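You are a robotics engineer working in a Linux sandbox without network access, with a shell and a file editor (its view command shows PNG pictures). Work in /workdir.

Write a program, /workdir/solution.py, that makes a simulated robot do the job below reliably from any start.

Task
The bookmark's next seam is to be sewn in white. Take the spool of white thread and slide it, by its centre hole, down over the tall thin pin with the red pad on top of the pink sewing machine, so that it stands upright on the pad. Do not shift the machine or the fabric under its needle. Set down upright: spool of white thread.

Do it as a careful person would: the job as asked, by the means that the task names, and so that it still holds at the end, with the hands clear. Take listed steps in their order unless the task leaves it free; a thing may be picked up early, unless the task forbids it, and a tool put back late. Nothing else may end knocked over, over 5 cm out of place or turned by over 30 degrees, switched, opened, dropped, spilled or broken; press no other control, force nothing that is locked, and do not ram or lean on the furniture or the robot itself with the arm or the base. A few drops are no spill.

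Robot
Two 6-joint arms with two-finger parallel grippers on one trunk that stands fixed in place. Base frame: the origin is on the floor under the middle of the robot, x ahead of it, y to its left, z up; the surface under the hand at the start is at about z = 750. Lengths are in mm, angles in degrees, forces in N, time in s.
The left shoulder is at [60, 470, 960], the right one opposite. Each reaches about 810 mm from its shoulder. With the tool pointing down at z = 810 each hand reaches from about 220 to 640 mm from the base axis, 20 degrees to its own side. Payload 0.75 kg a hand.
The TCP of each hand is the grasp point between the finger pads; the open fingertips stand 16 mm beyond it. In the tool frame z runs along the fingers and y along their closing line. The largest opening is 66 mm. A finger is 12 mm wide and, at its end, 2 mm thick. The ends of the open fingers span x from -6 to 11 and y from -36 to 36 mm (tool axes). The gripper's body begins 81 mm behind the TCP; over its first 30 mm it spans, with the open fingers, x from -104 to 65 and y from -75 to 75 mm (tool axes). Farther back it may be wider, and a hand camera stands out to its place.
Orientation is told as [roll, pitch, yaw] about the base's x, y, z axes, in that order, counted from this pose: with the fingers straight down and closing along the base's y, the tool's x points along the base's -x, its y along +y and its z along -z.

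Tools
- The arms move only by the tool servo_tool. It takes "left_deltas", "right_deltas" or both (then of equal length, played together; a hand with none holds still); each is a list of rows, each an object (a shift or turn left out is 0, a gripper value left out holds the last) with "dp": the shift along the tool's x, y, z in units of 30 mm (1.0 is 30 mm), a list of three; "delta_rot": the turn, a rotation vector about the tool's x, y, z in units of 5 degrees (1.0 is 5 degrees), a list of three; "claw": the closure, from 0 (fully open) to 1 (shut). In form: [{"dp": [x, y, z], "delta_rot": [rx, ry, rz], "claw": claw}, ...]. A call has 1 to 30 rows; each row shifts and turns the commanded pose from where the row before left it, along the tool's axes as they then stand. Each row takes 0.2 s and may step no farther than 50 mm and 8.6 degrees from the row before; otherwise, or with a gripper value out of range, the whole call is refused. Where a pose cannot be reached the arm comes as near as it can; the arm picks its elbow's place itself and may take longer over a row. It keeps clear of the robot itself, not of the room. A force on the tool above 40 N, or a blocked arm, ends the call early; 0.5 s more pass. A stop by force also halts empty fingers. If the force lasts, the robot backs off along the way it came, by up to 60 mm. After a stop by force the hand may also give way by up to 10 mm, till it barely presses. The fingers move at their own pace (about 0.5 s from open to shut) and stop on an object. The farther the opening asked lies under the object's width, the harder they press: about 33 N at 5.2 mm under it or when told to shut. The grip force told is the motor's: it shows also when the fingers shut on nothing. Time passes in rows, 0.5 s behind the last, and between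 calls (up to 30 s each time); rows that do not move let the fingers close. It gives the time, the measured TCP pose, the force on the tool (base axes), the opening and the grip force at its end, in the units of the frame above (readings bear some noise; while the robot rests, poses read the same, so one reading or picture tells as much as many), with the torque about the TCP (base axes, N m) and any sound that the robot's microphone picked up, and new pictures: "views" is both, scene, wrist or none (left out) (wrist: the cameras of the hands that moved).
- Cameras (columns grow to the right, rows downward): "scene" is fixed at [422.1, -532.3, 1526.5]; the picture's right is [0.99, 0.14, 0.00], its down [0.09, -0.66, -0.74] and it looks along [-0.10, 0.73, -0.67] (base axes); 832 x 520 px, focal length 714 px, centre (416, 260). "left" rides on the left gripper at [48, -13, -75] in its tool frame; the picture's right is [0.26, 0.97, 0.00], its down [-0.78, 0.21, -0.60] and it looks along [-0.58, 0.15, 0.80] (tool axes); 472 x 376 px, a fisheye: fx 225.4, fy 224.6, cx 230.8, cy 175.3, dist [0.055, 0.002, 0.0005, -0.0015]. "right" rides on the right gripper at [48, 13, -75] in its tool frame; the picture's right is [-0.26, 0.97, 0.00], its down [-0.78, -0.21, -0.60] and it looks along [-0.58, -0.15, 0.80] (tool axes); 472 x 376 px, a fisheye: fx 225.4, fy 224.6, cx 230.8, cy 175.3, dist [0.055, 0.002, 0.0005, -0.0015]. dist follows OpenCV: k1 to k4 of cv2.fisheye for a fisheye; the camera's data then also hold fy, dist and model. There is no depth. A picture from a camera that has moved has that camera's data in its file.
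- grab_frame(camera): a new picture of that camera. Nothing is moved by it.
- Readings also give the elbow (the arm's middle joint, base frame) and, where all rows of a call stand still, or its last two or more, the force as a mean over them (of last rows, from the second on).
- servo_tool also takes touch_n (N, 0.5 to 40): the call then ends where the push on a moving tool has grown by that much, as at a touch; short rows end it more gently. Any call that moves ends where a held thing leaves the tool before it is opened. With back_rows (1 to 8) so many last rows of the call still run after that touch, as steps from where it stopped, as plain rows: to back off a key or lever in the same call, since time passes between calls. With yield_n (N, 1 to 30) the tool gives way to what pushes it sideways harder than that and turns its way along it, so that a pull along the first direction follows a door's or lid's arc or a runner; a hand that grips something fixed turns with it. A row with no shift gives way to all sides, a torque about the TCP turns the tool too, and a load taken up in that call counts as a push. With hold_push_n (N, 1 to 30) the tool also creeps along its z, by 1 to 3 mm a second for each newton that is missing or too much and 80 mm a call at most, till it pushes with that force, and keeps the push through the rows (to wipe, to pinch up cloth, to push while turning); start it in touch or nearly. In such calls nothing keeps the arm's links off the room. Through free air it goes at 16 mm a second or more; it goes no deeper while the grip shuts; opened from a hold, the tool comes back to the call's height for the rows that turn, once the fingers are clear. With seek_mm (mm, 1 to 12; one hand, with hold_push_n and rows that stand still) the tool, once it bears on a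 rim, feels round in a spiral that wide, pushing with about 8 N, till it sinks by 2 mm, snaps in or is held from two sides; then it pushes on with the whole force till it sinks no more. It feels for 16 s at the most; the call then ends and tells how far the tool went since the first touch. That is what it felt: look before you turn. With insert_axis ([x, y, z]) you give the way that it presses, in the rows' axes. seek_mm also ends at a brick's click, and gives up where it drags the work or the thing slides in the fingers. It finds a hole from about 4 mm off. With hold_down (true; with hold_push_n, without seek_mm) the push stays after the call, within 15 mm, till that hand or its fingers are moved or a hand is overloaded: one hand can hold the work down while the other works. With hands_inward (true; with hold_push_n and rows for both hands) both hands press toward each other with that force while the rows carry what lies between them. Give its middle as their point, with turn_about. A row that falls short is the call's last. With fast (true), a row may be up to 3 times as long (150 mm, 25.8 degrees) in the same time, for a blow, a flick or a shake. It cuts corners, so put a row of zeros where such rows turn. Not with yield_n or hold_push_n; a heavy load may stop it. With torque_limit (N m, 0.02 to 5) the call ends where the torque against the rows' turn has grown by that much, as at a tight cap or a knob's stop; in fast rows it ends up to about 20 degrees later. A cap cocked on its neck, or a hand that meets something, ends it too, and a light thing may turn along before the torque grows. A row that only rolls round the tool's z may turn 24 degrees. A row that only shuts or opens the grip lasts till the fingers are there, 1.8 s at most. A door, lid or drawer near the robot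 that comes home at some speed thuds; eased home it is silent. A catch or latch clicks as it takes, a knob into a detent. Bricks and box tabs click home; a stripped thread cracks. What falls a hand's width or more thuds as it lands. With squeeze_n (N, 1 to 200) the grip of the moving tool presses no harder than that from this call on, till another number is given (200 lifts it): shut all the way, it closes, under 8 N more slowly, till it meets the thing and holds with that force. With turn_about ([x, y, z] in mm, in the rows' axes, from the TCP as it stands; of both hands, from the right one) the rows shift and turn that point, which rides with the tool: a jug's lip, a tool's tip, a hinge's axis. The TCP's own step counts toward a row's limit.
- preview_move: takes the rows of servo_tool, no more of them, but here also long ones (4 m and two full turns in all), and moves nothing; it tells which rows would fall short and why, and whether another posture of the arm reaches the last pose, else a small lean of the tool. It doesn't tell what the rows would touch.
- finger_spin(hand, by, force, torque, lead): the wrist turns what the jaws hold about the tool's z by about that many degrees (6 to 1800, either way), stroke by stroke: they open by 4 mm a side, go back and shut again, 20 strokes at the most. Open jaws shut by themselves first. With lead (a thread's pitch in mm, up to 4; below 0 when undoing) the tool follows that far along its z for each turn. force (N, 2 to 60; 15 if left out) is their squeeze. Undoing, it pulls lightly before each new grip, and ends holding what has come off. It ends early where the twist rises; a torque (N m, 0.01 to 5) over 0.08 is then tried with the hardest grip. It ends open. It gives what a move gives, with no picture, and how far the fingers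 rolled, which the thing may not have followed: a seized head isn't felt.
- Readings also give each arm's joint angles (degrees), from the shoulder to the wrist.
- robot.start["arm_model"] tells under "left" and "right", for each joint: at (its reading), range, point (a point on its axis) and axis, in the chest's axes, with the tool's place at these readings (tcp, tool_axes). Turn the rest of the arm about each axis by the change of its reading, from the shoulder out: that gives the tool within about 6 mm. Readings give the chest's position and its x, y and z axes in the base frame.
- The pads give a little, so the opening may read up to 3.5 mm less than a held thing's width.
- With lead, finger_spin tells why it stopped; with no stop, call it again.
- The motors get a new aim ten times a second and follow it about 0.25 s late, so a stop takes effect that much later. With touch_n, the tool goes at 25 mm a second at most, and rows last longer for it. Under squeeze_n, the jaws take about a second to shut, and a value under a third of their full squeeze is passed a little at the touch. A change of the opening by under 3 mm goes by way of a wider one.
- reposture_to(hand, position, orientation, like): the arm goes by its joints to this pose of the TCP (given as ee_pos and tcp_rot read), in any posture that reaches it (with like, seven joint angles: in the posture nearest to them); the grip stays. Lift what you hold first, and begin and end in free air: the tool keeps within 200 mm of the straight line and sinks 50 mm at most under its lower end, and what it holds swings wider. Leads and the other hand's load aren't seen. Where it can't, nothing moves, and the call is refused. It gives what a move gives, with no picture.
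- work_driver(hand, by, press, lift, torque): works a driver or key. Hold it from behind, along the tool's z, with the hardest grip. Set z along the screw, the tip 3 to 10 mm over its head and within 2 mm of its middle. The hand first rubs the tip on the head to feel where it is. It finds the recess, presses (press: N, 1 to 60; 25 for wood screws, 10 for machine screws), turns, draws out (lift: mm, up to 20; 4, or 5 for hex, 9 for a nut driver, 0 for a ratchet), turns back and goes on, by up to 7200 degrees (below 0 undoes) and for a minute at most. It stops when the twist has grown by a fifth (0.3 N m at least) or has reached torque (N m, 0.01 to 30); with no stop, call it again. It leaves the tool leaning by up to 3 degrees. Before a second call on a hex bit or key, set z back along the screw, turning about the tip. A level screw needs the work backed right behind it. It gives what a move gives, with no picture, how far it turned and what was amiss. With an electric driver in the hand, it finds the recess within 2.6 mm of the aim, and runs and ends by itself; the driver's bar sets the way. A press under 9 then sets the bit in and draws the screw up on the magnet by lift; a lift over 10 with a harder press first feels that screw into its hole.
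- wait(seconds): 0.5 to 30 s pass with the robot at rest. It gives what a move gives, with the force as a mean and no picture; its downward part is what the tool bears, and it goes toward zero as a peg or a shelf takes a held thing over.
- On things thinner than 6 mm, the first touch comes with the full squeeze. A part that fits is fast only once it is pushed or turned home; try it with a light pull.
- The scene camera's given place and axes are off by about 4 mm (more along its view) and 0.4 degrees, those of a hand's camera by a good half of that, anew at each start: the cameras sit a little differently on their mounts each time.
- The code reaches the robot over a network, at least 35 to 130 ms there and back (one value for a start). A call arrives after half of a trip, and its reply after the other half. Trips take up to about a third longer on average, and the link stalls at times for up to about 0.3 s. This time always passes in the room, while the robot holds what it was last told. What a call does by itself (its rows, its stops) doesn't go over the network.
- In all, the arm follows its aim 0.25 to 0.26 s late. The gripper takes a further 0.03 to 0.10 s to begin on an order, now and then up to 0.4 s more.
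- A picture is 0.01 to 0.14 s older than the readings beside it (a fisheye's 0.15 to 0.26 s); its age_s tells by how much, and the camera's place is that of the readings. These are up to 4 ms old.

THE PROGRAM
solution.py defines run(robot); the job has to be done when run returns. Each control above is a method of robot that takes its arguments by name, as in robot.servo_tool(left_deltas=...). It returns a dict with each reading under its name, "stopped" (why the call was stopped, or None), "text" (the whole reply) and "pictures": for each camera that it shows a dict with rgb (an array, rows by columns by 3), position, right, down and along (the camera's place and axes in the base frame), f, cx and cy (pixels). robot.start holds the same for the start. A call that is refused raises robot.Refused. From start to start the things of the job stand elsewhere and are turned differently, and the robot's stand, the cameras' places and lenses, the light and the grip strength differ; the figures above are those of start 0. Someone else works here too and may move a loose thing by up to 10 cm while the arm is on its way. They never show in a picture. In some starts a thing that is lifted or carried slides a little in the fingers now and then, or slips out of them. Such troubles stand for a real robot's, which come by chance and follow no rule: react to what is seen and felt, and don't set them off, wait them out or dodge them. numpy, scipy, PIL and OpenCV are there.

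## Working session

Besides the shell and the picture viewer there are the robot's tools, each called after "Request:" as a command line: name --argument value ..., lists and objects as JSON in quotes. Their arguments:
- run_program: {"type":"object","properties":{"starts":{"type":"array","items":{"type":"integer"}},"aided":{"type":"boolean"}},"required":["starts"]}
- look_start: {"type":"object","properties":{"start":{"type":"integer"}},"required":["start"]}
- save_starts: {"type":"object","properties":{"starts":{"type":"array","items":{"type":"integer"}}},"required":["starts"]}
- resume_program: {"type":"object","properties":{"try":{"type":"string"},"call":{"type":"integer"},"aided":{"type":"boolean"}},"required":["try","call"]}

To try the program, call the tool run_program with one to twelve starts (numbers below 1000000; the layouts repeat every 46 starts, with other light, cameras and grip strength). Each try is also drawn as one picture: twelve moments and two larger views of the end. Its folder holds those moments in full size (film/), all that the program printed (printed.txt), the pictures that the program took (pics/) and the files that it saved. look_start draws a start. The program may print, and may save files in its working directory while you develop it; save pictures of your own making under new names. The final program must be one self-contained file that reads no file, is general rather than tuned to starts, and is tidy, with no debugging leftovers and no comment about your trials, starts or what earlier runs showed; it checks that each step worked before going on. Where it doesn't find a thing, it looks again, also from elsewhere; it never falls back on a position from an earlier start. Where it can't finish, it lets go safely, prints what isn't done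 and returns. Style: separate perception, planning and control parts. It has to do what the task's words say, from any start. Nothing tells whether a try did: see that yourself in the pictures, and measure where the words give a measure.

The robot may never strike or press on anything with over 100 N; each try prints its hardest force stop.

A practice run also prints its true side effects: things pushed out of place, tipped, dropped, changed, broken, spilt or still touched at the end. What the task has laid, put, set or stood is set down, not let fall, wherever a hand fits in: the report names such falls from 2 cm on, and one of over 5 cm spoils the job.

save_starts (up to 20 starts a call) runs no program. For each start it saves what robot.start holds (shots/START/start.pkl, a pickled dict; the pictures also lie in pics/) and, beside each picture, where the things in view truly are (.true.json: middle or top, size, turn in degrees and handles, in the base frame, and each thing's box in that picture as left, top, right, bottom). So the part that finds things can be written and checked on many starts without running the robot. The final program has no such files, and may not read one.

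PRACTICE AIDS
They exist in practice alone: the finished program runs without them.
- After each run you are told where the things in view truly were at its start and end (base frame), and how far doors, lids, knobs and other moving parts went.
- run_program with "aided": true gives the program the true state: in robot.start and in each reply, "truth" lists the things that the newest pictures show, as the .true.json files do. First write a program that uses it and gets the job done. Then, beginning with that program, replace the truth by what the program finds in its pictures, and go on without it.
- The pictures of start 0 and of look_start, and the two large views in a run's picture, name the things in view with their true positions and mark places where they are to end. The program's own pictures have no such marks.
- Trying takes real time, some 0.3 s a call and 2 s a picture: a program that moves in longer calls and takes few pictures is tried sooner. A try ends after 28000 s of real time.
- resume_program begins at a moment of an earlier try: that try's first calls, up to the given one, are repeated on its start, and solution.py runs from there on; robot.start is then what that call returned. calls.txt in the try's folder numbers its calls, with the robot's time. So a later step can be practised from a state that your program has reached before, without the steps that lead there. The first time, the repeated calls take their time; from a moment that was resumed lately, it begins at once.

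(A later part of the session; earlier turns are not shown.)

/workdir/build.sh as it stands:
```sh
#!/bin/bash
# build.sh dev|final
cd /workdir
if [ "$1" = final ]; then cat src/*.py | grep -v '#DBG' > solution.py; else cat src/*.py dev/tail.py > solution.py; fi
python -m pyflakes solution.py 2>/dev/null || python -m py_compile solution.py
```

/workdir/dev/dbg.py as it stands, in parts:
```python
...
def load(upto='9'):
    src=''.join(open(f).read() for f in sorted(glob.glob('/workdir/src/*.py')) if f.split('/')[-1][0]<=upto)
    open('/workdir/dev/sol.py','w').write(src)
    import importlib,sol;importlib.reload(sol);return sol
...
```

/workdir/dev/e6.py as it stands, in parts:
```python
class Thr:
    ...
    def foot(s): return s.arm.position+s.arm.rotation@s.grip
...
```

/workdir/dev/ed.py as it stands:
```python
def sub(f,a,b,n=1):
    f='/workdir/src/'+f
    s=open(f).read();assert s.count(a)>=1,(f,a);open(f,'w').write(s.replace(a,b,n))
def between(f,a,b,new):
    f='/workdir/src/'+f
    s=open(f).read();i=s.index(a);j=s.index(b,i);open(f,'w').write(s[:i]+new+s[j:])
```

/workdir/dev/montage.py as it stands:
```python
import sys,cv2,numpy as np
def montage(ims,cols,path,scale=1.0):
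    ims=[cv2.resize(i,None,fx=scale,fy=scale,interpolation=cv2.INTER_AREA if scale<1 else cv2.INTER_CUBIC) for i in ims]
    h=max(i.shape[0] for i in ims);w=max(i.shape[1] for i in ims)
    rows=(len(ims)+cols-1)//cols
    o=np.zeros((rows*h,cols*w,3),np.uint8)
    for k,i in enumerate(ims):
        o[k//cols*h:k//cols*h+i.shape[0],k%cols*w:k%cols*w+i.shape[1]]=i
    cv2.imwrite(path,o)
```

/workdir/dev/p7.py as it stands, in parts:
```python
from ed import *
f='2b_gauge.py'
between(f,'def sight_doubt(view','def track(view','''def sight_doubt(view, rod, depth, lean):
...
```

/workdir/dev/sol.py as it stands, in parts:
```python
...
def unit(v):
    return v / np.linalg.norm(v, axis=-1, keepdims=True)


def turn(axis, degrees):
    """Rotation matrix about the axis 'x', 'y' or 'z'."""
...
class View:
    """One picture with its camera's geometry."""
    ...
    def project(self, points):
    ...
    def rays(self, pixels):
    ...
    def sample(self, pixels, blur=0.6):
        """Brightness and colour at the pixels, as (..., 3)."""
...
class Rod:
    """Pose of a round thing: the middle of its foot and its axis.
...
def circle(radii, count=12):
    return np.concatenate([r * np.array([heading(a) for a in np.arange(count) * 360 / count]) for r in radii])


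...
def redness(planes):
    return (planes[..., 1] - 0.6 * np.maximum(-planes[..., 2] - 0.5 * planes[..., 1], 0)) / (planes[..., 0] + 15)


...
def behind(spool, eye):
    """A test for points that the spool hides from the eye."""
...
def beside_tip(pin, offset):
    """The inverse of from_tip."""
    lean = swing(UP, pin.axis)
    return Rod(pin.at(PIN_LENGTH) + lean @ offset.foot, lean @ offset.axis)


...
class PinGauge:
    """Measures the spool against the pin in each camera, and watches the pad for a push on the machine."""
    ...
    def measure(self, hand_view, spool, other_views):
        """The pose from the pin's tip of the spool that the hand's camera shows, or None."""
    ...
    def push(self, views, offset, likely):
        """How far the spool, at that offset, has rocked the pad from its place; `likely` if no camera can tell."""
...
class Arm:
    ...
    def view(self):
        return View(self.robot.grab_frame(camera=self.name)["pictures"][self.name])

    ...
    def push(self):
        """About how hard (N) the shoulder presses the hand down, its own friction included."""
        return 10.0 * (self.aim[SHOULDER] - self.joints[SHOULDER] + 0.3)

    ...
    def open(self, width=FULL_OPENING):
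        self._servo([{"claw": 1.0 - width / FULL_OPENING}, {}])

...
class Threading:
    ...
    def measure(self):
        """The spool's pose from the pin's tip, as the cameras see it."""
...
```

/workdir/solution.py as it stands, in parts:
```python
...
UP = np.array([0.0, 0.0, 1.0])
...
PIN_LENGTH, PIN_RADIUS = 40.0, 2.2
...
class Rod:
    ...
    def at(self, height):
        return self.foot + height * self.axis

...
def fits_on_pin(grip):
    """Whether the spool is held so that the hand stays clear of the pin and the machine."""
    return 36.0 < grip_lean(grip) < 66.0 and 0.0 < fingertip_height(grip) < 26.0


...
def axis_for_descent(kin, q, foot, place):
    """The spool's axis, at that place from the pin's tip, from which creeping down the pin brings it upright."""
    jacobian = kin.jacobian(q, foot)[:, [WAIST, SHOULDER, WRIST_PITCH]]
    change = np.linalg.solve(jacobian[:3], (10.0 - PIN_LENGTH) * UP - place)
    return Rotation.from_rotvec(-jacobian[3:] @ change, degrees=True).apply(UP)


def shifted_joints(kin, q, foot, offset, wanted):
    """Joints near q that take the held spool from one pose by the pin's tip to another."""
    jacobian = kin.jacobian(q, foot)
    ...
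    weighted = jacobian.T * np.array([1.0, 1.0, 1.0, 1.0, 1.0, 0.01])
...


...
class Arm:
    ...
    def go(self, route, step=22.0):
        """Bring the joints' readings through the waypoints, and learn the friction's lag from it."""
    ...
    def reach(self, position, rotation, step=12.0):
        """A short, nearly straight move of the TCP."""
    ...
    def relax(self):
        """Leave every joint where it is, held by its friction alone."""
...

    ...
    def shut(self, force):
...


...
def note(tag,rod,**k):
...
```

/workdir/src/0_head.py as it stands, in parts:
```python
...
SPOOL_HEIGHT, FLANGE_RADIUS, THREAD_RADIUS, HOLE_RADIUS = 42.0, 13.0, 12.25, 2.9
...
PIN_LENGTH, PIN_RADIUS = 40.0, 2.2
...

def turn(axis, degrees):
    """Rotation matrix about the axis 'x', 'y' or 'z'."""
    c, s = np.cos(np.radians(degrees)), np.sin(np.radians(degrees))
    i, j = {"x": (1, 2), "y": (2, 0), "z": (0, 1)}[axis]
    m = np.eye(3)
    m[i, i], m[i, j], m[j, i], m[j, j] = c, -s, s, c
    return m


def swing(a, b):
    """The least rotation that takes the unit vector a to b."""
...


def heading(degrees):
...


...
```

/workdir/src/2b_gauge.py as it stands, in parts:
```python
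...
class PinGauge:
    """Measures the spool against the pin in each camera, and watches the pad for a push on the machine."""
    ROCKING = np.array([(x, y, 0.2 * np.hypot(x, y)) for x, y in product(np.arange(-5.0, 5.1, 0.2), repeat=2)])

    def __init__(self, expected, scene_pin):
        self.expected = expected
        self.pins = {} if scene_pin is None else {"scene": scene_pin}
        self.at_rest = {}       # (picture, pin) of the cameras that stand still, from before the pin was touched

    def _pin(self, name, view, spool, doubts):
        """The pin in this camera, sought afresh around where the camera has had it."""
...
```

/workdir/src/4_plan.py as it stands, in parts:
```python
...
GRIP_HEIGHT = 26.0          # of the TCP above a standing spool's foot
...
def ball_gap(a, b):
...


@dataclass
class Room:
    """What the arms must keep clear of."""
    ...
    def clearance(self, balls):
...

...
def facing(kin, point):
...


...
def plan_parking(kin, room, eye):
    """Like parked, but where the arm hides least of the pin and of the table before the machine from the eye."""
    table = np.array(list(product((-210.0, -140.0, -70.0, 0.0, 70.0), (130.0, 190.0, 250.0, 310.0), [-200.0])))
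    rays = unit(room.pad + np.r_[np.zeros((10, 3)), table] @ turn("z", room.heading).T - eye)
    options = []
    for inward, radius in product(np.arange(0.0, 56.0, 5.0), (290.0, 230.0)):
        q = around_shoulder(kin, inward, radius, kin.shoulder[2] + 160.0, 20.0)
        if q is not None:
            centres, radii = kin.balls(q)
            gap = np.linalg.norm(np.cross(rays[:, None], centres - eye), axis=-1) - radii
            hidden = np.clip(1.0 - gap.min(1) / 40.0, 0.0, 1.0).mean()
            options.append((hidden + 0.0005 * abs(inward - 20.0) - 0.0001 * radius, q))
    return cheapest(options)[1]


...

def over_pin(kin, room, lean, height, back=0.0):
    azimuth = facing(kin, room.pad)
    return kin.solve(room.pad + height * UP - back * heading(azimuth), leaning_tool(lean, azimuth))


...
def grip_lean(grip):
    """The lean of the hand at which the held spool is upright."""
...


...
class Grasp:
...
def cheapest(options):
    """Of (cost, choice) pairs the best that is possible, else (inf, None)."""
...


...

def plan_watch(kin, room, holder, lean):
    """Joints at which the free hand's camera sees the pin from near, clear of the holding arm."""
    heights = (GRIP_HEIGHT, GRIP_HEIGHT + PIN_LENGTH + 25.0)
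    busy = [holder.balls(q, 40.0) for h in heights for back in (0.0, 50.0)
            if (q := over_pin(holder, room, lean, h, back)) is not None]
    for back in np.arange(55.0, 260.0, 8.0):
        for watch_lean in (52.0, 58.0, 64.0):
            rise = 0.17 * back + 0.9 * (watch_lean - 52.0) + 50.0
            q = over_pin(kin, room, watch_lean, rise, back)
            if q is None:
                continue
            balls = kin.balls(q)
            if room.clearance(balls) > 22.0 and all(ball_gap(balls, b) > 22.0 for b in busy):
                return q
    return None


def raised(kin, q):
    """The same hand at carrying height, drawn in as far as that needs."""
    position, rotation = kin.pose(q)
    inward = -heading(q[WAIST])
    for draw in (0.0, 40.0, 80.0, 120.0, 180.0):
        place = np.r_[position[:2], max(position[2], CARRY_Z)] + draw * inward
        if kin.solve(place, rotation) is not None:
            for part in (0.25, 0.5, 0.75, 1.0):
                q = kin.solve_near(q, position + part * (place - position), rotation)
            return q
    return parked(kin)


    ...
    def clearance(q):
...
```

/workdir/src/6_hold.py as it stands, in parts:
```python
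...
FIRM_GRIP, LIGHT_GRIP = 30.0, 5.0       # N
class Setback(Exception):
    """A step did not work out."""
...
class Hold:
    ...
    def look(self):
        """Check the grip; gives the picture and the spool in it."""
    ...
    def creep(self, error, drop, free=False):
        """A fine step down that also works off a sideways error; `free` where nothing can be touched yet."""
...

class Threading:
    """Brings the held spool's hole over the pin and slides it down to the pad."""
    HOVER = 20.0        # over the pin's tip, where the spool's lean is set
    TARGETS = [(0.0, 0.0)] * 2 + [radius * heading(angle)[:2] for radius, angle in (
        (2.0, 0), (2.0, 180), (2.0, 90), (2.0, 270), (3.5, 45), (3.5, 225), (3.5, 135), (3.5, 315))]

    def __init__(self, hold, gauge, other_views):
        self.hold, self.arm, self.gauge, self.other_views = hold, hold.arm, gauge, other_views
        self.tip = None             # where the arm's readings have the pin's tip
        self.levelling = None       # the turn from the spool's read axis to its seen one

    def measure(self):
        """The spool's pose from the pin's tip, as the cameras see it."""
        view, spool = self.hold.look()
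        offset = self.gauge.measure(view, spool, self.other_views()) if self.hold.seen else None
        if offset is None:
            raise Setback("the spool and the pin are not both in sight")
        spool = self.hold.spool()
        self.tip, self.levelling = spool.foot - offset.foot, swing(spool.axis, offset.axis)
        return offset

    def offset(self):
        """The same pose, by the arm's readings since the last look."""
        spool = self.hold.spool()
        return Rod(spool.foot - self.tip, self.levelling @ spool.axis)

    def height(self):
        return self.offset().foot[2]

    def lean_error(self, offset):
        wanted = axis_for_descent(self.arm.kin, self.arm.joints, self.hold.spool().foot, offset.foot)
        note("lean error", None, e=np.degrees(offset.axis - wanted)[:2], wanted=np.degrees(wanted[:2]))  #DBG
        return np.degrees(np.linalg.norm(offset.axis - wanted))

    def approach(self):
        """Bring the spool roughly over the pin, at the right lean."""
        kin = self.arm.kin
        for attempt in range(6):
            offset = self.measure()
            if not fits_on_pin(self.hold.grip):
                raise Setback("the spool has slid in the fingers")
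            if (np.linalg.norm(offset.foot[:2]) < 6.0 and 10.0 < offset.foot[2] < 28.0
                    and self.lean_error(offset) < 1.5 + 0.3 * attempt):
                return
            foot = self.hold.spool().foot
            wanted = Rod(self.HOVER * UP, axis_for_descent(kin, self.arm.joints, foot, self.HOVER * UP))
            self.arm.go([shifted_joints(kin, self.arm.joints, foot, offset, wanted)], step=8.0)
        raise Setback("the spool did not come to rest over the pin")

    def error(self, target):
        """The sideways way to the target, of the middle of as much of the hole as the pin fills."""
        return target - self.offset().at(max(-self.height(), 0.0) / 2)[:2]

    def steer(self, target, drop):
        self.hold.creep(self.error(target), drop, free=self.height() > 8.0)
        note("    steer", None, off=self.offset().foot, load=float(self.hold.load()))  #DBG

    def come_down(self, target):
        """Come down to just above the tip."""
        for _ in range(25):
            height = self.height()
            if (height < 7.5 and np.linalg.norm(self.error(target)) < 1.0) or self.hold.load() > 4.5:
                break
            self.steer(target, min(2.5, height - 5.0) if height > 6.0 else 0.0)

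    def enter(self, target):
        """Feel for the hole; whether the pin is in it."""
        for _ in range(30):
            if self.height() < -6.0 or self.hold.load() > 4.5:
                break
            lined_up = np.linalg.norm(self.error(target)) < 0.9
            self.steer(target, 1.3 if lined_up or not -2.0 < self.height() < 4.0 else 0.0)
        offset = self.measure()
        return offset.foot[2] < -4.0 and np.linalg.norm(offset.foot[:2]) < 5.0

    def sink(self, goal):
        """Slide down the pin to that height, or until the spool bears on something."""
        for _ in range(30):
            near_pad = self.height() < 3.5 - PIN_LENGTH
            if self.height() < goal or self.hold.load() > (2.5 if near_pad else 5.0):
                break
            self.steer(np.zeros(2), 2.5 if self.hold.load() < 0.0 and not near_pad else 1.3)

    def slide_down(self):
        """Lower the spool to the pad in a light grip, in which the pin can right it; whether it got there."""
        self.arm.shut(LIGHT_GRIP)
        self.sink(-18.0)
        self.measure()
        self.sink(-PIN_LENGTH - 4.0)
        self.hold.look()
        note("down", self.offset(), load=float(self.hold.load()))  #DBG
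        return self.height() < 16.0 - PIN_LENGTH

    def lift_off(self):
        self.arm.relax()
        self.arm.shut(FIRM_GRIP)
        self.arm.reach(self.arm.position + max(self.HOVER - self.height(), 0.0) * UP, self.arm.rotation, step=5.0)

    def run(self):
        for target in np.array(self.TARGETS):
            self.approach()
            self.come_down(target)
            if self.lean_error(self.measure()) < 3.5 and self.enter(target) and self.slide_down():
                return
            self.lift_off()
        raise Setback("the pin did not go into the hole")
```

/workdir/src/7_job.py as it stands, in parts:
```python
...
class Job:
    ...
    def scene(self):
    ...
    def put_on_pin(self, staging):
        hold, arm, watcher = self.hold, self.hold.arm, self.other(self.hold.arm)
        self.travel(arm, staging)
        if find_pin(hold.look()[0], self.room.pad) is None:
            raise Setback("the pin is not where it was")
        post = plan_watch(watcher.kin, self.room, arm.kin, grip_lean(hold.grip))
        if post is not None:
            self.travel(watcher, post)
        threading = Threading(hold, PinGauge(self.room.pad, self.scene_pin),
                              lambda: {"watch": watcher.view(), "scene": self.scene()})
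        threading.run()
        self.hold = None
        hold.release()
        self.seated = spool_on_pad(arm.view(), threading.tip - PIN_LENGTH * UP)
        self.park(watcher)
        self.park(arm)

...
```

```bash
cd /workdir/dev && python - <<'E'
from ed import *
sub('4_plan.py','''@dataclass
class Room:''','''def sight_gaps(eye, points, balls):
    """By how much the lines from the eye through the points miss the balls."""
    return (np.linalg.norm(np.cross(unit(points - eye)[:, None], balls[0] - eye), axis=-1) - balls[1]).min(1)


@dataclass
class Room:''')
sub('4_plan.py','''    rays = unit(room.pad + np.r_[np.zeros((10, 3)), table] @ turn("z", room.heading).T - eye)
''','''    points = room.pad + np.r_[np.zeros((10, 3)), table] @ turn("z", room.heading).T
''')
sub('4_plan.py','''            centres, radii = kin.balls(q)
            gap = np.linalg.norm(np.cross(rays[:, None], centres - eye), axis=-1) - radii
            hidden = np.clip(1.0 - gap.min(1) / 40.0, 0.0, 1.0).mean()
''','''            hidden = np.clip(1.0 - sight_gaps(eye, points, kin.balls(q)) / 40.0, 0.0, 1.0).mean()
''')
sub('4_plan.py','''def over_pin(kin, room, lean, height, back=0.0):
    azimuth = facing(kin, room.pad)
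''','''def over_pin(kin, room, lean, height, back=0.0, swerve=0.0):
    azimuth = facing(kin, room.pad) + swerve
''')
between('4_plan.py','def plan_watch','def raised','''def plan_watch(kin, room, holder, lean, eye):
    """Joints at which the free hand's camera sees the pin from near, clear of the holding arm and the eye's sight."""
    heights = (GRIP_HEIGHT, GRIP_HEIGHT + PIN_LENGTH + 25.0)
    busy = [holder.balls(q, 40.0) for h in heights for back in (0.0, 50.0)
            if (q := over_pin(holder, room, lean, h, back)) is not None]
    options = []
    for back, flatter, swerve in product(np.arange(55.0, 260.0, 8.0), (0.0, 6.0, 12.0), (0.0, -15.0, 15.0)):
        q = over_pin(kin, room, 52.0 + flatter, 50.0 + 0.17 * back + 0.9 * flatter, back, swerve)
        if q is None:
            continue
        balls = kin.balls(q)
        if room.clearance(balls) > 22.0 and all(ball_gap(balls, b) > 22.0 for b in busy):
            gap = sight_gaps(eye, room.pad + np.outer([0.0, 60.0], UP), balls).min()
            options.append((back + 0.1 * flatter + 2.5 * abs(swerve) + 2.5 * max(25.0 - gap, 0.0), q))
    return cheapest(options)[1]


''')
sub('7_job.py','grip_lean(hold.grip))','grip_lean(hold.grip), self.first_scene.eye)')
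sub('7_job.py','{"watch": watcher.view(), "scene": self.scene()}','{"scene": self.scene(), "watch": watcher.view()}')
E
python h1.py | awk '{print}' | cut -c1-170
```

```text
0 [522.  10.]  | left: dist 116 up 66 watcher gap 22 holder gap 3 0.1s | right: dist 116 up 66 watcher gap 66 holder gap -28 0.1s
1 [522.  60.]  | left: dist 116 up 66 watcher gap 83 holder gap 9 0.1s | right: dist 116 up 66 watcher gap 79 holder gap -7 0.1s
2 [522.  60.]  | left: dist 116 up 66 watcher gap 58 holder gap 9 0.1s | right: dist 116 up 66 watcher gap 49 holder gap -11 0.1s
3 [572.  60.]  | left: dist 166 up 85 watcher gap 22 holder gap 0 0.2s | right: -
4 [472.  10.]  | left: dist 108 up 65 watcher gap 56 holder gap -7 0.1s | right: dist 108 up 65 watcher gap 53 holder gap 11 0.1s
5 [522.  10.]  | left: dist 146 up 72 watcher gap 32 holder gap 0 0.1s | right: dist 116 up 66 watcher gap 70 holder gap -9 0.1s
6 [472.  60.]  | left: dist 108 up 65 watcher gap 56 holder gap 10 0.1s | right: dist 108 up 65 watcher gap 35 holder gap -12 0.1s
7 [522.  10.]  | left: dist 116 up 66 watcher gap 55 holder gap 8 0.1s | right: dist 116 up 66 watcher gap 65 holder gap -11 0.1s
8 [472.  60.]  | left: dist 108 up 65 watcher gap 64 holder gap -7 0.1s | right: dist 108 up 65 watcher gap 66 holder gap 12 0.1s
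9 [522.  60.]  | left: dist 116 up 66 watcher gap 47 holder gap 7 0.1s | right: dist 116 up 66 watcher gap 45 holder gap -15 0.1s
10 [572.  60.]  | left: dist 131 up 69 watcher gap 70 holder gap -19 0.1s | right: -
11 [522.  60.]  | left: dist 116 up 66 watcher gap 47 holder gap 7 0.1s | right: dist 116 up 66 watcher gap 49 holder gap -16 0.1s
12 [522.  10.]  | left: dist 116 up 66 watcher gap 74 holder gap -6 0.1s | right: dist 116 up 66 watcher gap 79 holder gap 12 0.1s
13 [522. 110.]  | left: dist 123 up 68 watcher gap 61 holder gap 8 0.1s | right: -
14 [572.  10.]  | left: dist 131 up 69 watcher gap 87 holder gap 10 0.2s | right: dist 131 up 69 watcher gap 53 holder gap -10 0.1s
15 [522.  10.]  | left: dist 116 up 66 watcher gap 46 holder gap 8 0.1s | right: dist 116 up 66 watcher gap 60 holder gap -14 0.2s
16 [522. 110.]  | left: dist 123 up 68 watcher gap 26 holder gap 4 0.2s | right: -
17 [522.  60.]  | left: dist 116 up 66 watcher gap 70 holder gap 11 0.2s | right: dist 116 up 66 watcher gap 66 holder gap -6 0.1s
18 [522.  60.]  | left: dist 116 up 66 watcher gap 56 holder gap 8 0.1s | right: dist 116 up 66 watcher gap 43 holder gap -11 0.1s
19 [522.  60.]  | left: dist 116 up 66 watcher gap 80 holder gap -8 0.1s | right: dist 116 up 66 watcher gap 79 holder gap 12 0.1s
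20 [572.  60.]  | left: dist 131 up 69 watcher gap 90 holder gap -10 0.1s | right: -
21 [522.  60.]  | left: dist 116 up 66 watcher gap 74 holder gap -10 0.1s | right: dist 116 up 66 watcher gap 66 holder gap 8 0.1s
22 [522.  60.]  | left: dist 116 up 66 watcher gap 38 holder gap 7 0.1s | right: dist 116 up 66 watcher gap 58 holder gap -17 0.1s
23 [472.  60.]  | left: dist 108 up 65 watcher gap 55 holder gap -9 0.1s | right: dist 108 up 65 watcher gap 49 holder gap 10 0.1s
24 [522.  60.]  | left: dist 116 up 66 watcher gap 46 holder gap -10 0.1s | right: dist 116 up 66 watcher gap 61 holder gap 9 0.1s
25 [522.  60.]  | left: dist 116 up 66 watcher gap 57 holder gap 6 0.1s | right: dist 116 up 66 watcher gap 70 holder gap -16 0.1s
26 [522.  60.]  | left: dist 116 up 66 watcher gap 47 holder gap 7 0.1s | right: dist 116 up 66 watcher gap 44 holder gap -15 0.1s
27 [522.  60.]  | left: dist 116 up 66 watcher gap 75 holder gap -21 0.1s | right: dist 159 up 84 watcher gap 24 holder gap -7 0.1s
28 [522.  10.]  | left: dist 116 up 66 watcher gap 61 holder gap 10 0.2s | right: dist 116 up 66 watcher gap 65 holder gap -8 0.1s
29 [472.  10.]  | left: dist 108 up 65 watcher gap 49 holder gap -18 0.1s | right: dist 108 up 65 watcher gap 28 holder gap 7 0.2s
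30 [522. 110.]  | left: dist 123 up 68 watcher gap 81 holder gap -22 0.1s | right: -
31 [522.  60.]  | left: dist 116 up 66 watcher gap 46 holder gap 7 0.1s | right: dist 116 up 66 watcher gap 43 holder gap -14 0.1s
32 [572.  10.]  | left: dist 131 up 69 watcher gap 65 holder gap 7 0.2s | right: dist 131 up 69 watcher gap 77 holder gap -11 0.1s
33 [622.  60.]  | left: dist 146 up 72 watcher gap 48 holder gap 2 0.1s | right: -
34 [522.  60.]  | left: dist 116 up 66 watcher gap 64 holder gap 10 0.1s | right: dist 116 up 66 watcher gap 64 holder gap -6 0.1s
35 [522.  10.]  | left: dist 116 up 66 watcher gap 80 holder gap -2 0.1s | right: dist 116 up 66 watcher gap 82 holder gap 6 0.1s
36 [ 447. -291.]  | left: - | right: dist 137 up 80 watcher gap 99 holder gap 12 0.1s
37 [572.  60.]  | left: dist 131 up 69 watcher gap 96 holder gap 6 0.1s | right: -
38 [472. 110.]  | left: dist 116 up 66 watcher gap 77 holder gap -7 0.1s | right: -
39 [572.  10.]  | left: dist 131 up 69 watcher gap 84 holder gap 10 0.1s | right: dist 131 up 69 watcher gap 69 holder gap -6 0.1s
40 [522. 110.]  | left: dist 123 up 68 watcher gap 74 holder gap -13 0.1s | right: -
41 [522.  60.]  | left: dist 116 up 66 watcher gap 60 holder gap 10 0.1s | right: dist 116 up 66 watcher gap 56 holder gap -9 0.2s
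42 [ 482. -327.]  | left: - | right: dist 182 up 88 watcher gap 116 holder gap 6 0.1s
43 [472.  60.]  | left: dist 138 up 70 watcher gap 37 holder gap 1 0.2s | right: dist 108 up 65 watcher gap 53 holder gap -12 0.2s
44 [522.  60.]  | left: dist 116 up 66 watcher gap 69 holder gap 11 0.2s | right: dist 116 up 66 watcher gap 67 holder gap -7 0.2s
45 [472.  60.]  | left: dist 108 up 65 watcher gap 37 holder gap 8 0.1s | right: dist 108 up 65 watcher gap 44 holder gap -18 0.1s
```

```bash
cd /workdir/dev && cat > h2.py <<'E'
# cache inputs of push()
from dbg import *
S=load();S.note=lambda *a,**k:None
from multiprocessing import Pool
def one(f):
    d=pickle.load(open(f,'rb'));n=f.split('/')[-1][:-4];out=[]
    if len(d['M'])<3: return out
    sp=S.Rod(*d['room']);g=S.PinGauge(sp.foot,sp);rest=None
    for m in d['M']:
        V={k:S.View(p) for k,p in m['pics'].items()}
        off=g.measure(V['hand'],S.Rod(*m['held']),{'scene':V['scene'],'watch':V['watch']})
        if off is None: continue
        if off.foot[2]>4: rest=m
        elif rest is not None:
            out.append(dict(n=n,call=m['call'],off=(off.foot,off.axis),true=np.array(m['pin'])-rest['pin'],cams={k:(rest['pics'][k],m['pics'][k],(p.foot,p.axis)) for k,(v,p) in g.at_rest.items()}))
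    return out
pickle.dump(sum(Pool(2).map(one,sorted(glob.glob('/workdir/dev/g/*.pkl')),1),[]),open('push.pkl','wb'))
E
python h2.py
cat > h3.py <<'E'
from dbg import *
S=load()
D=pickle.load(open('push.pkl','rb'))
for d in D: d['V']={k:(S.View(a),S.View(b),S.Rod(*p)) for k,(a,b,p) in d['cams'].items()}
R=S.PinGauge.ROCKING
def mk(mode,sig,radii=(-1.5,0,1.5),rise=0.2,w=0.5):
    def f(before,now,pin,off):
        points = pin.foot + S.circle(S.PAD_RADIUS + np.array(radii), 32)
        points = points[~S.behind(S.beside_tip(pin, off), before.eye)(points)]
        if not len(points): return np.zeros(len(R)),0
        shifts=R*[1,1,rise/0.2]
        old, new = before.sample(before.project(points), 0.8), now.sample(now.project(points + shifts[:, None]), 0.8)
        around = np.concatenate([old[None], new[np.linalg.norm(shifts, axis=1) < 2.0]])
        fing = ((around[..., 0] < 70.0) & (S.redness(around) < 0.15)).any(0)
        a,b=S.redness(old)[~fing],S.redness(new)[:,~fing]
        if len(a)<16: return np.zeros(len(R)),0
        if mode=='z':
            z=lambda x:(x-x.mean(-1,keepdims=True))/(x.std(-1,keepdims=True)+0.02)
            diff=z(b)-z(a)
        elif mode=='mean': diff=b-a;diff-=diff.mean(1,keepdims=True)
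        elif mode=='gain': diff=b*(a.mean()/b.mean(1,keepdims=True))-a
        else: diff=b-a
        return w*np.log1p((diff/sig)**2).sum(1),len(a)
    return f
def est(c):
    c=c+0.2*(R[:,:2]**2).sum(1);l=np.exp(c.min()-c);return l@R[:,:2]/l.sum()
base=mk('d',0.05)
for d in D:
    d['ref']=None
    if 'scene' in d['V']:
        c,n=base(*d['V']['scene'],S.Rod(*d['off']))
        if n>=30: d['ref']=est(c)
for args in [('d',.05),('d',.05,(-1.5,0,1.5),0.0),('z',.4),('z',.4,(-1.5,0,1.5),0.0),('z',.25,(-1.5,0,1.5),0.0),('z',.4,(-2,-.7,.7,2),0.0),('z',.4,(-2.5,0,2.5),0.0),('gain',.05,(-1.5,0,1.5),0.0),('z',.4,(-1.5,0,1.5),0.0,0.15),('z',.4,(-1.5,0,1.5),0.1)]:
    f=mk(*args);E={'watch':[],'scene':[],'both':[]}
    for d in D:
        C={k:f(*v,S.Rod(*d['off']))[0] for k,v in d['V'].items()}
        if 'watch' in C and d['ref'] is not None: E['watch'].append(np.linalg.norm(est(C['watch'])-d['ref']))
        if 'scene' in C: E['scene'].append(np.linalg.norm(est(C['scene'])-d['true'][:2]))
        E['both'].append(np.linalg.norm(est(sum(C.values()))-d['true'][:2]))
    print(args,' '.join(f'{k} {len(v)} {np.percentile(v,[50,90,97,100])}' for k,v in E.items()))
E
python h3.py
```

```text
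Shell command timed out.
Tool interaction exceeded 880.0 seconds.
```

```bash

```

```text
(no output)
```

```bash
cd /workdir/dev && pkill -f h2.py; pkill -f h3.py; ls -la push.pkl h3.py; free -m; nproc; ps aux --sort=-%mem | head -5
```

```text
-rw-r--r-- 1 agent agent      2259 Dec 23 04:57 h3.py
-rw-r--r-- 1 agent agent 388942090 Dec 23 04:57 push.pkl
               total        used        free      shared  buff/cache   available
Mem:            3984         255        3823          13          60        3729
Swap:              0           0           0
2
USER       PID %CPU %MEM    VSZ   RSS TTY      STAT START   TIME COMMAND
root         1  0.4  0.3  67328 12760 ?        S<Ll Dec22   1:43 /process_api --firecracker-init --addr 0.0.0.0:2024 --max-ws-buffer-size 32768 --block-local-connections --log-vsock-port 5002 --control-vsock-port 5001 --listen-vsock-port 2024 --tcp-readiness-only --auth-required
agent     9243  0.0  0.1   5392  4260 ?        Ss   05:09   0:00 bash /dev/fd/3
agent     9260  0.0  0.1   7112  4224 ?        R    05:09   0:00 ps aux --sort=-%mem
```

```bash
cd /workdir/dev && cat > h3.py <<'E'
from dbg import *
S=load()
D=pickle.load(open('push.pkl','rb'))
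R=S.PinGauge.ROCKING
def mk(mode,sig,radii=(-1.5,0,1.5),rise=0.2,w=0.5):
    def f(before,now,pin,off):
        points = pin.foot + S.circle(S.PAD_RADIUS + np.array(radii), 32)
        points = points[~S.behind(S.beside_tip(pin, off), before.eye)(points)]
        if not len(points): return np.zeros(len(R)),0
        shifts=R*[1,1,rise/0.2]
        old, new = before.sample(before.project(points), 0.8), now.sample(now.project(points + shifts[:, None]), 0.8)
        around = np.concatenate([old[None], new[np.linalg.norm(shifts, axis=1) < 2.0]])
        fing = ((around[..., 0] < 70.0) & (S.redness(around) < 0.15)).any(0)
        a,b=S.redness(old)[~fing],S.redness(new)[:,~fing]
        if len(a)<16: return np.zeros(len(R)),0
        if mode=='z':
            z=lambda x:(x-x.mean(-1,keepdims=True))/(x.std(-1,keepdims=True)+0.02)
            diff=z(b)-z(a)
        elif mode=='mean': diff=b-a;diff-=diff.mean(1,keepdims=True)
        elif mode=='gain': diff=b*(a.mean()/b.mean(1,keepdims=True))-a
        else: diff=b-a
        return w*np.log1p((diff/sig)**2).sum(1),len(a)
    return f
def est(c):
    c=c+0.2*(R[:,:2]**2).sum(1);l=np.exp(c.min()-c);return l@R[:,:2]/l.sum()
base=mk('d',0.05)
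A=eval(sys.argv[1])
E={a:{'watch':[],'scene':[],'both':[]} for a in A}
for d in D:
    V={k:(S.View(a),S.View(b),S.Rod(*p)) for k,(a,b,p) in d['cams'].items()};ref=None
    if 'scene' in V:
        c,n=base(*V['scene'],S.Rod(*d['off']))
        if n>=30: ref=est(c)
    for a in A:
        f=mk(*a);C={k:f(*v,S.Rod(*d['off']))[0] for k,v in V.items()}
        if 'watch' in C and ref is not None: E[a]['watch'].append(np.linalg.norm(est(C['watch'])-ref))
        if 'scene' in C: E[a]['scene'].append(np.linalg.norm(est(C['scene'])-d['true'][:2]))
        E[a]['both'].append(np.linalg.norm(est(sum(C.values()))-d['true'][:2]))
for a in A: print(a,' '.join(f'{k} {len(v)} {np.percentile(v,[50,90,97,100])}' for k,v in E[a].items()))
E
time timeout 500 python h3.py "[('d',.05),('d',.05,(-1.5,0,1.5),0.0),('z',.4),('z',.4,(-1.5,0,1.5),0.0),('z',.25,(-1.5,0,1.5),0.0),('z',.4,(-2,-.7,.7,2),0.0),('z',.4,(-2.5,0,2.5),0.0),('gain',.05,(-1.5,0,1.5),0.0),('z',.4,(-1.5,0,1.5),0.0,0.15),('z',.4,(-1.5,0,1.5),0.1)]"
```

```text
('d', 0.05) watch 133 [0.78 1.64 2.12 2.61] scene 145 [0.07 0.4  0.7  1.  ] both 156 [0.08 0.46 0.84 1.27]
('d', 0.05, (-1.5, 0, 1.5), 0.0) watch 133 [0.55 1.1  1.34 1.62] scene 145 [0.05 0.49 0.8  1.38] both 156 [0.12 0.51 0.76 1.58]
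('z', 0.4) watch 133 [0.78 1.5  2.05 2.57] scene 145 [0.11 0.67 1.22 1.62] both 156 [0.15 0.54 0.91 1.38]
('z', 0.4, (-1.5, 0, 1.5), 0.0) watch 133 [0.57 1.1  1.35 1.94] scene 145 [0.09 0.63 1.21 1.51] both 156 [0.17 0.55 1.04 1.75]
('z', 0.25, (-1.5, 0, 1.5), 0.0) watch 133 [0.57 1.14 1.4  2.06] scene 145 [0.07 0.59 1.16 1.44] both 156 [0.18 0.58 0.95 1.74]
('z', 0.4, (-2, -0.7, 0.7, 2), 0.0) watch 133 [0.55 1.09 1.38 1.87] scene 145 [0.09 0.58 1.14 1.53] both 156 [0.18 0.55 0.85 1.75]
('z', 0.4, (-2.5, 0, 2.5), 0.0) watch 133 [0.54 1.1  1.33 1.71] scene 145 [0.09 0.66 0.91 1.8 ] both 156 [0.19 0.56 0.84 1.69]
('gain', 0.05, (-1.5, 0, 1.5), 0.0) watch 133 [0.57 1.19 1.37 1.62] scene 145 [0.07 0.62 1.07 1.38] both 156 [0.14 0.57 0.9  1.56]
('z', 0.4, (-1.5, 0, 1.5), 0.0, 0.15) watch 133 [0.52 0.97 1.27 1.64] scene 145 [0.1  0.59 1.09 1.49] both 156 [0.18 0.54 1.03 1.69]
('z', 0.4, (-1.5, 0, 1.5), 0.1) watch 133 [0.64 1.19 1.49 1.76] scene 145 [0.1  0.67 1.17 1.57] both 156 [0.17 0.56 0.98 1.38]
real	1m19.008s
user	1m17.994s
sys	0m4.492s
```

```bash
cd /workdir/dev && rm push.pkl && python - <<'E'
from ed import *
sub('2b_gauge.py','ROCKING = np.array([(x, y, 0.2 * np.hypot(x, y)) for x, y in product(np.arange(-5.0, 5.1, 0.2), repeat=2)])','ROCKING = np.array([(x, y, 0.0) for x, y in product(np.arange(-5.0, 5.1, 0.2), repeat=2)])')
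sub('0_head.py','''def turn(axis''','''def capped(v, length):
    return v * length / max(np.linalg.norm(v), length)


def turn(axis''')
s=open('/workdir/src/6_hold.py').read()
s=s[:s.index('class Threading')]+'''class Threading:
    """Brings the held spool's hole over the pin and slides it down to the pad."""
    HOVER = 20.0        # over the pin's tip, where the spool's lean is set
    PLAY = HOLE_RADIUS - PIN_RADIUS
    TRIES = [radius * heading(angle) for radius, angle in (
        (0, 0), (0, 0), (2, 0), (2, 180), (2, 90), (2, 270), (3.5, 45), (3.5, 225), (3.5, 135), (3.5, 315))]

    def __init__(self, hold, gauge, other_views):
        self.hold, self.arm, self.gauge, self.other_views = hold, hold.arm, gauge, other_views
        self.tip = None             # where the arm's readings have the pin's tip
        self.levelling = None       # the turn from the spool's read axis to its seen one
        self.aside = np.zeros(3)    # how far beside the seen tip the hole is being tried

    def measure(self):
        """The spool's pose from the pin's tip, as the cameras see it."""
        view, spool = self.hold.look()
        offset = self.gauge.measure(view, spool, self.other_views()) if self.hold.seen else None
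        if offset is None:
            raise Setback("the spool and the pin are not both in sight")
        spool = self.hold.spool()
        self.tip, self.levelling = spool.foot - offset.foot + self.aside, swing(spool.axis, offset.axis)
        return offset

    def measure_on_pin(self):
        """The same, but the sideways error is kept: the pin may have been pushed along with the spool."""
        error = self.error()
        offset = self.measure()
        self.tip[:2] += error - self.error()
        return offset

    def mind_pad(self):
        """On the pin, the spool is off by as much as it has rocked the pad, and by the hole's play at most besides."""
        off = -self.error()
        push = self.gauge.push(self.other_views(), self.offset(), off - capped(off, self.PLAY))
        self.tip[:2] += off - push - capped(off + 2.0 * push, self.PLAY)
        note("    push", None, push=push, was=off, now=-self.error())  #DBG

    def offset(self):
        """The spool's pose from the pin's tip, by the arm's readings since the last look."""
        spool = self.hold.spool()
        return Rod(spool.foot - self.tip, self.levelling @ spool.axis)

    def height(self):
        return self.offset().foot[2]

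    def error(self):
        """The sideways way to the pin, of the middle of as much of the hole as the pin fills."""
        return -self.offset().at(max(-self.height(), 0.0) / 2)[:2]

    def lean_error(self, offset):
        wanted = axis_for_descent(self.arm.kin, self.arm.joints, self.hold.spool().foot, offset.foot)
        note("lean error", None, e=np.degrees(offset.axis - wanted)[:2], wanted=np.degrees(wanted[:2]))  #DBG
        return np.degrees(np.linalg.norm(offset.axis - wanted))

    def approach(self):
        """Bring the spool roughly over the pin, at the right lean."""
        kin = self.arm.kin
        for attempt in range(6):
            offset = self.measure()
            if not fits_on_pin(self.hold.grip):
                raise Setback("the spool has slid in the fingers")
            if (np.linalg.norm(offset.foot[:2]) < 6.0 and 10.0 < offset.foot[2] < 28.0
                    and self.lean_error(offset) < 1.5 + 0.3 * attempt):
                return
            foot = self.hold.spool().foot
            wanted = Rod(self.HOVER * UP, axis_for_descent(kin, self.arm.joints, foot, self.HOVER * UP))
            self.arm.go([shifted_joints(kin, self.arm.joints, foot, offset, wanted)], step=8.0)
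        raise Setback("the spool did not come to rest over the pin")

    def steer(self, drop):
        self.hold.creep(self.error(), drop, free=self.height() > 8.0)
        note("    steer", None, off=self.offset().foot, load=float(self.hold.load()))  #DBG
        if 7.0 - PIN_LENGTH < self.height() < -2.0:
            self.mind_pad()

    def come_down(self):
        """Come down to just above the tip."""
        for _ in range(25):
            height = self.height()
            if (height < 7.5 and np.linalg.norm(self.error()) < 1.0) or self.hold.load() > 4.5:
                break
            self.steer(min(2.5, height - 5.0) if height > 6.0 else 0.0)

    def enter(self):
        """Feel for the hole; whether the pin is in it."""
        for _ in range(30):
            if self.height() < -6.0 or self.hold.load() > 4.5:
                break
            lined_up = np.linalg.norm(self.error()) < 0.9
            self.steer(1.3 if lined_up or not -2.0 < self.height() < 4.0 else 0.0)
        offset = self.measure_on_pin()
        return offset.foot[2] < -4.0 and np.linalg.norm(offset.foot[:2]) < 5.0

    def sink(self, goal):
        """Slide down the pin to that height, or until the spool bears on something."""
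        for _ in range(40):
            near_pad = self.height() < 3.5 - PIN_LENGTH
            if self.height() < goal or self.hold.load() > (2.5 if near_pad else 5.0):
                break
            easy = self.hold.load() < 0.0 and np.linalg.norm(self.error()) < 1.2
            self.steer(2.5 if easy and not near_pad else 1.3)

    def slide_down(self):
        """Lower the spool to the pad in a light grip, in which the pin can right it; whether it got there."""
        self.arm.shut(LIGHT_GRIP)
        self.sink(-18.0)
        self.measure_on_pin()
        self.sink(-PIN_LENGTH - 4.0)
        self.hold.look()
        note("down", self.offset(), load=float(self.hold.load()))  #DBG
        return self.height() < 16.0 - PIN_LENGTH

    def lift_off(self):
        self.arm.relax()
        self.arm.shut(FIRM_GRIP)
        self.arm.reach(self.arm.position + max(self.HOVER - self.height(), 0.0) * UP, self.arm.rotation, step=5.0)

    def run(self):
        for aside in self.TRIES:
            self.aside = aside
            self.approach()
            self.come_down()
            if self.lean_error(self.measure()) < 3.5 and self.enter() and self.slide_down():
                return
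            self.lift_off()
        raise Setback("the pin did not go into the hole")
'''
open('/workdir/src/6_hold.py','w').write(s)
E
cd .. && ./build.sh dev && cp -r src old/src_025 && wc -l solution.py
```

```text
1859 solution.py
```

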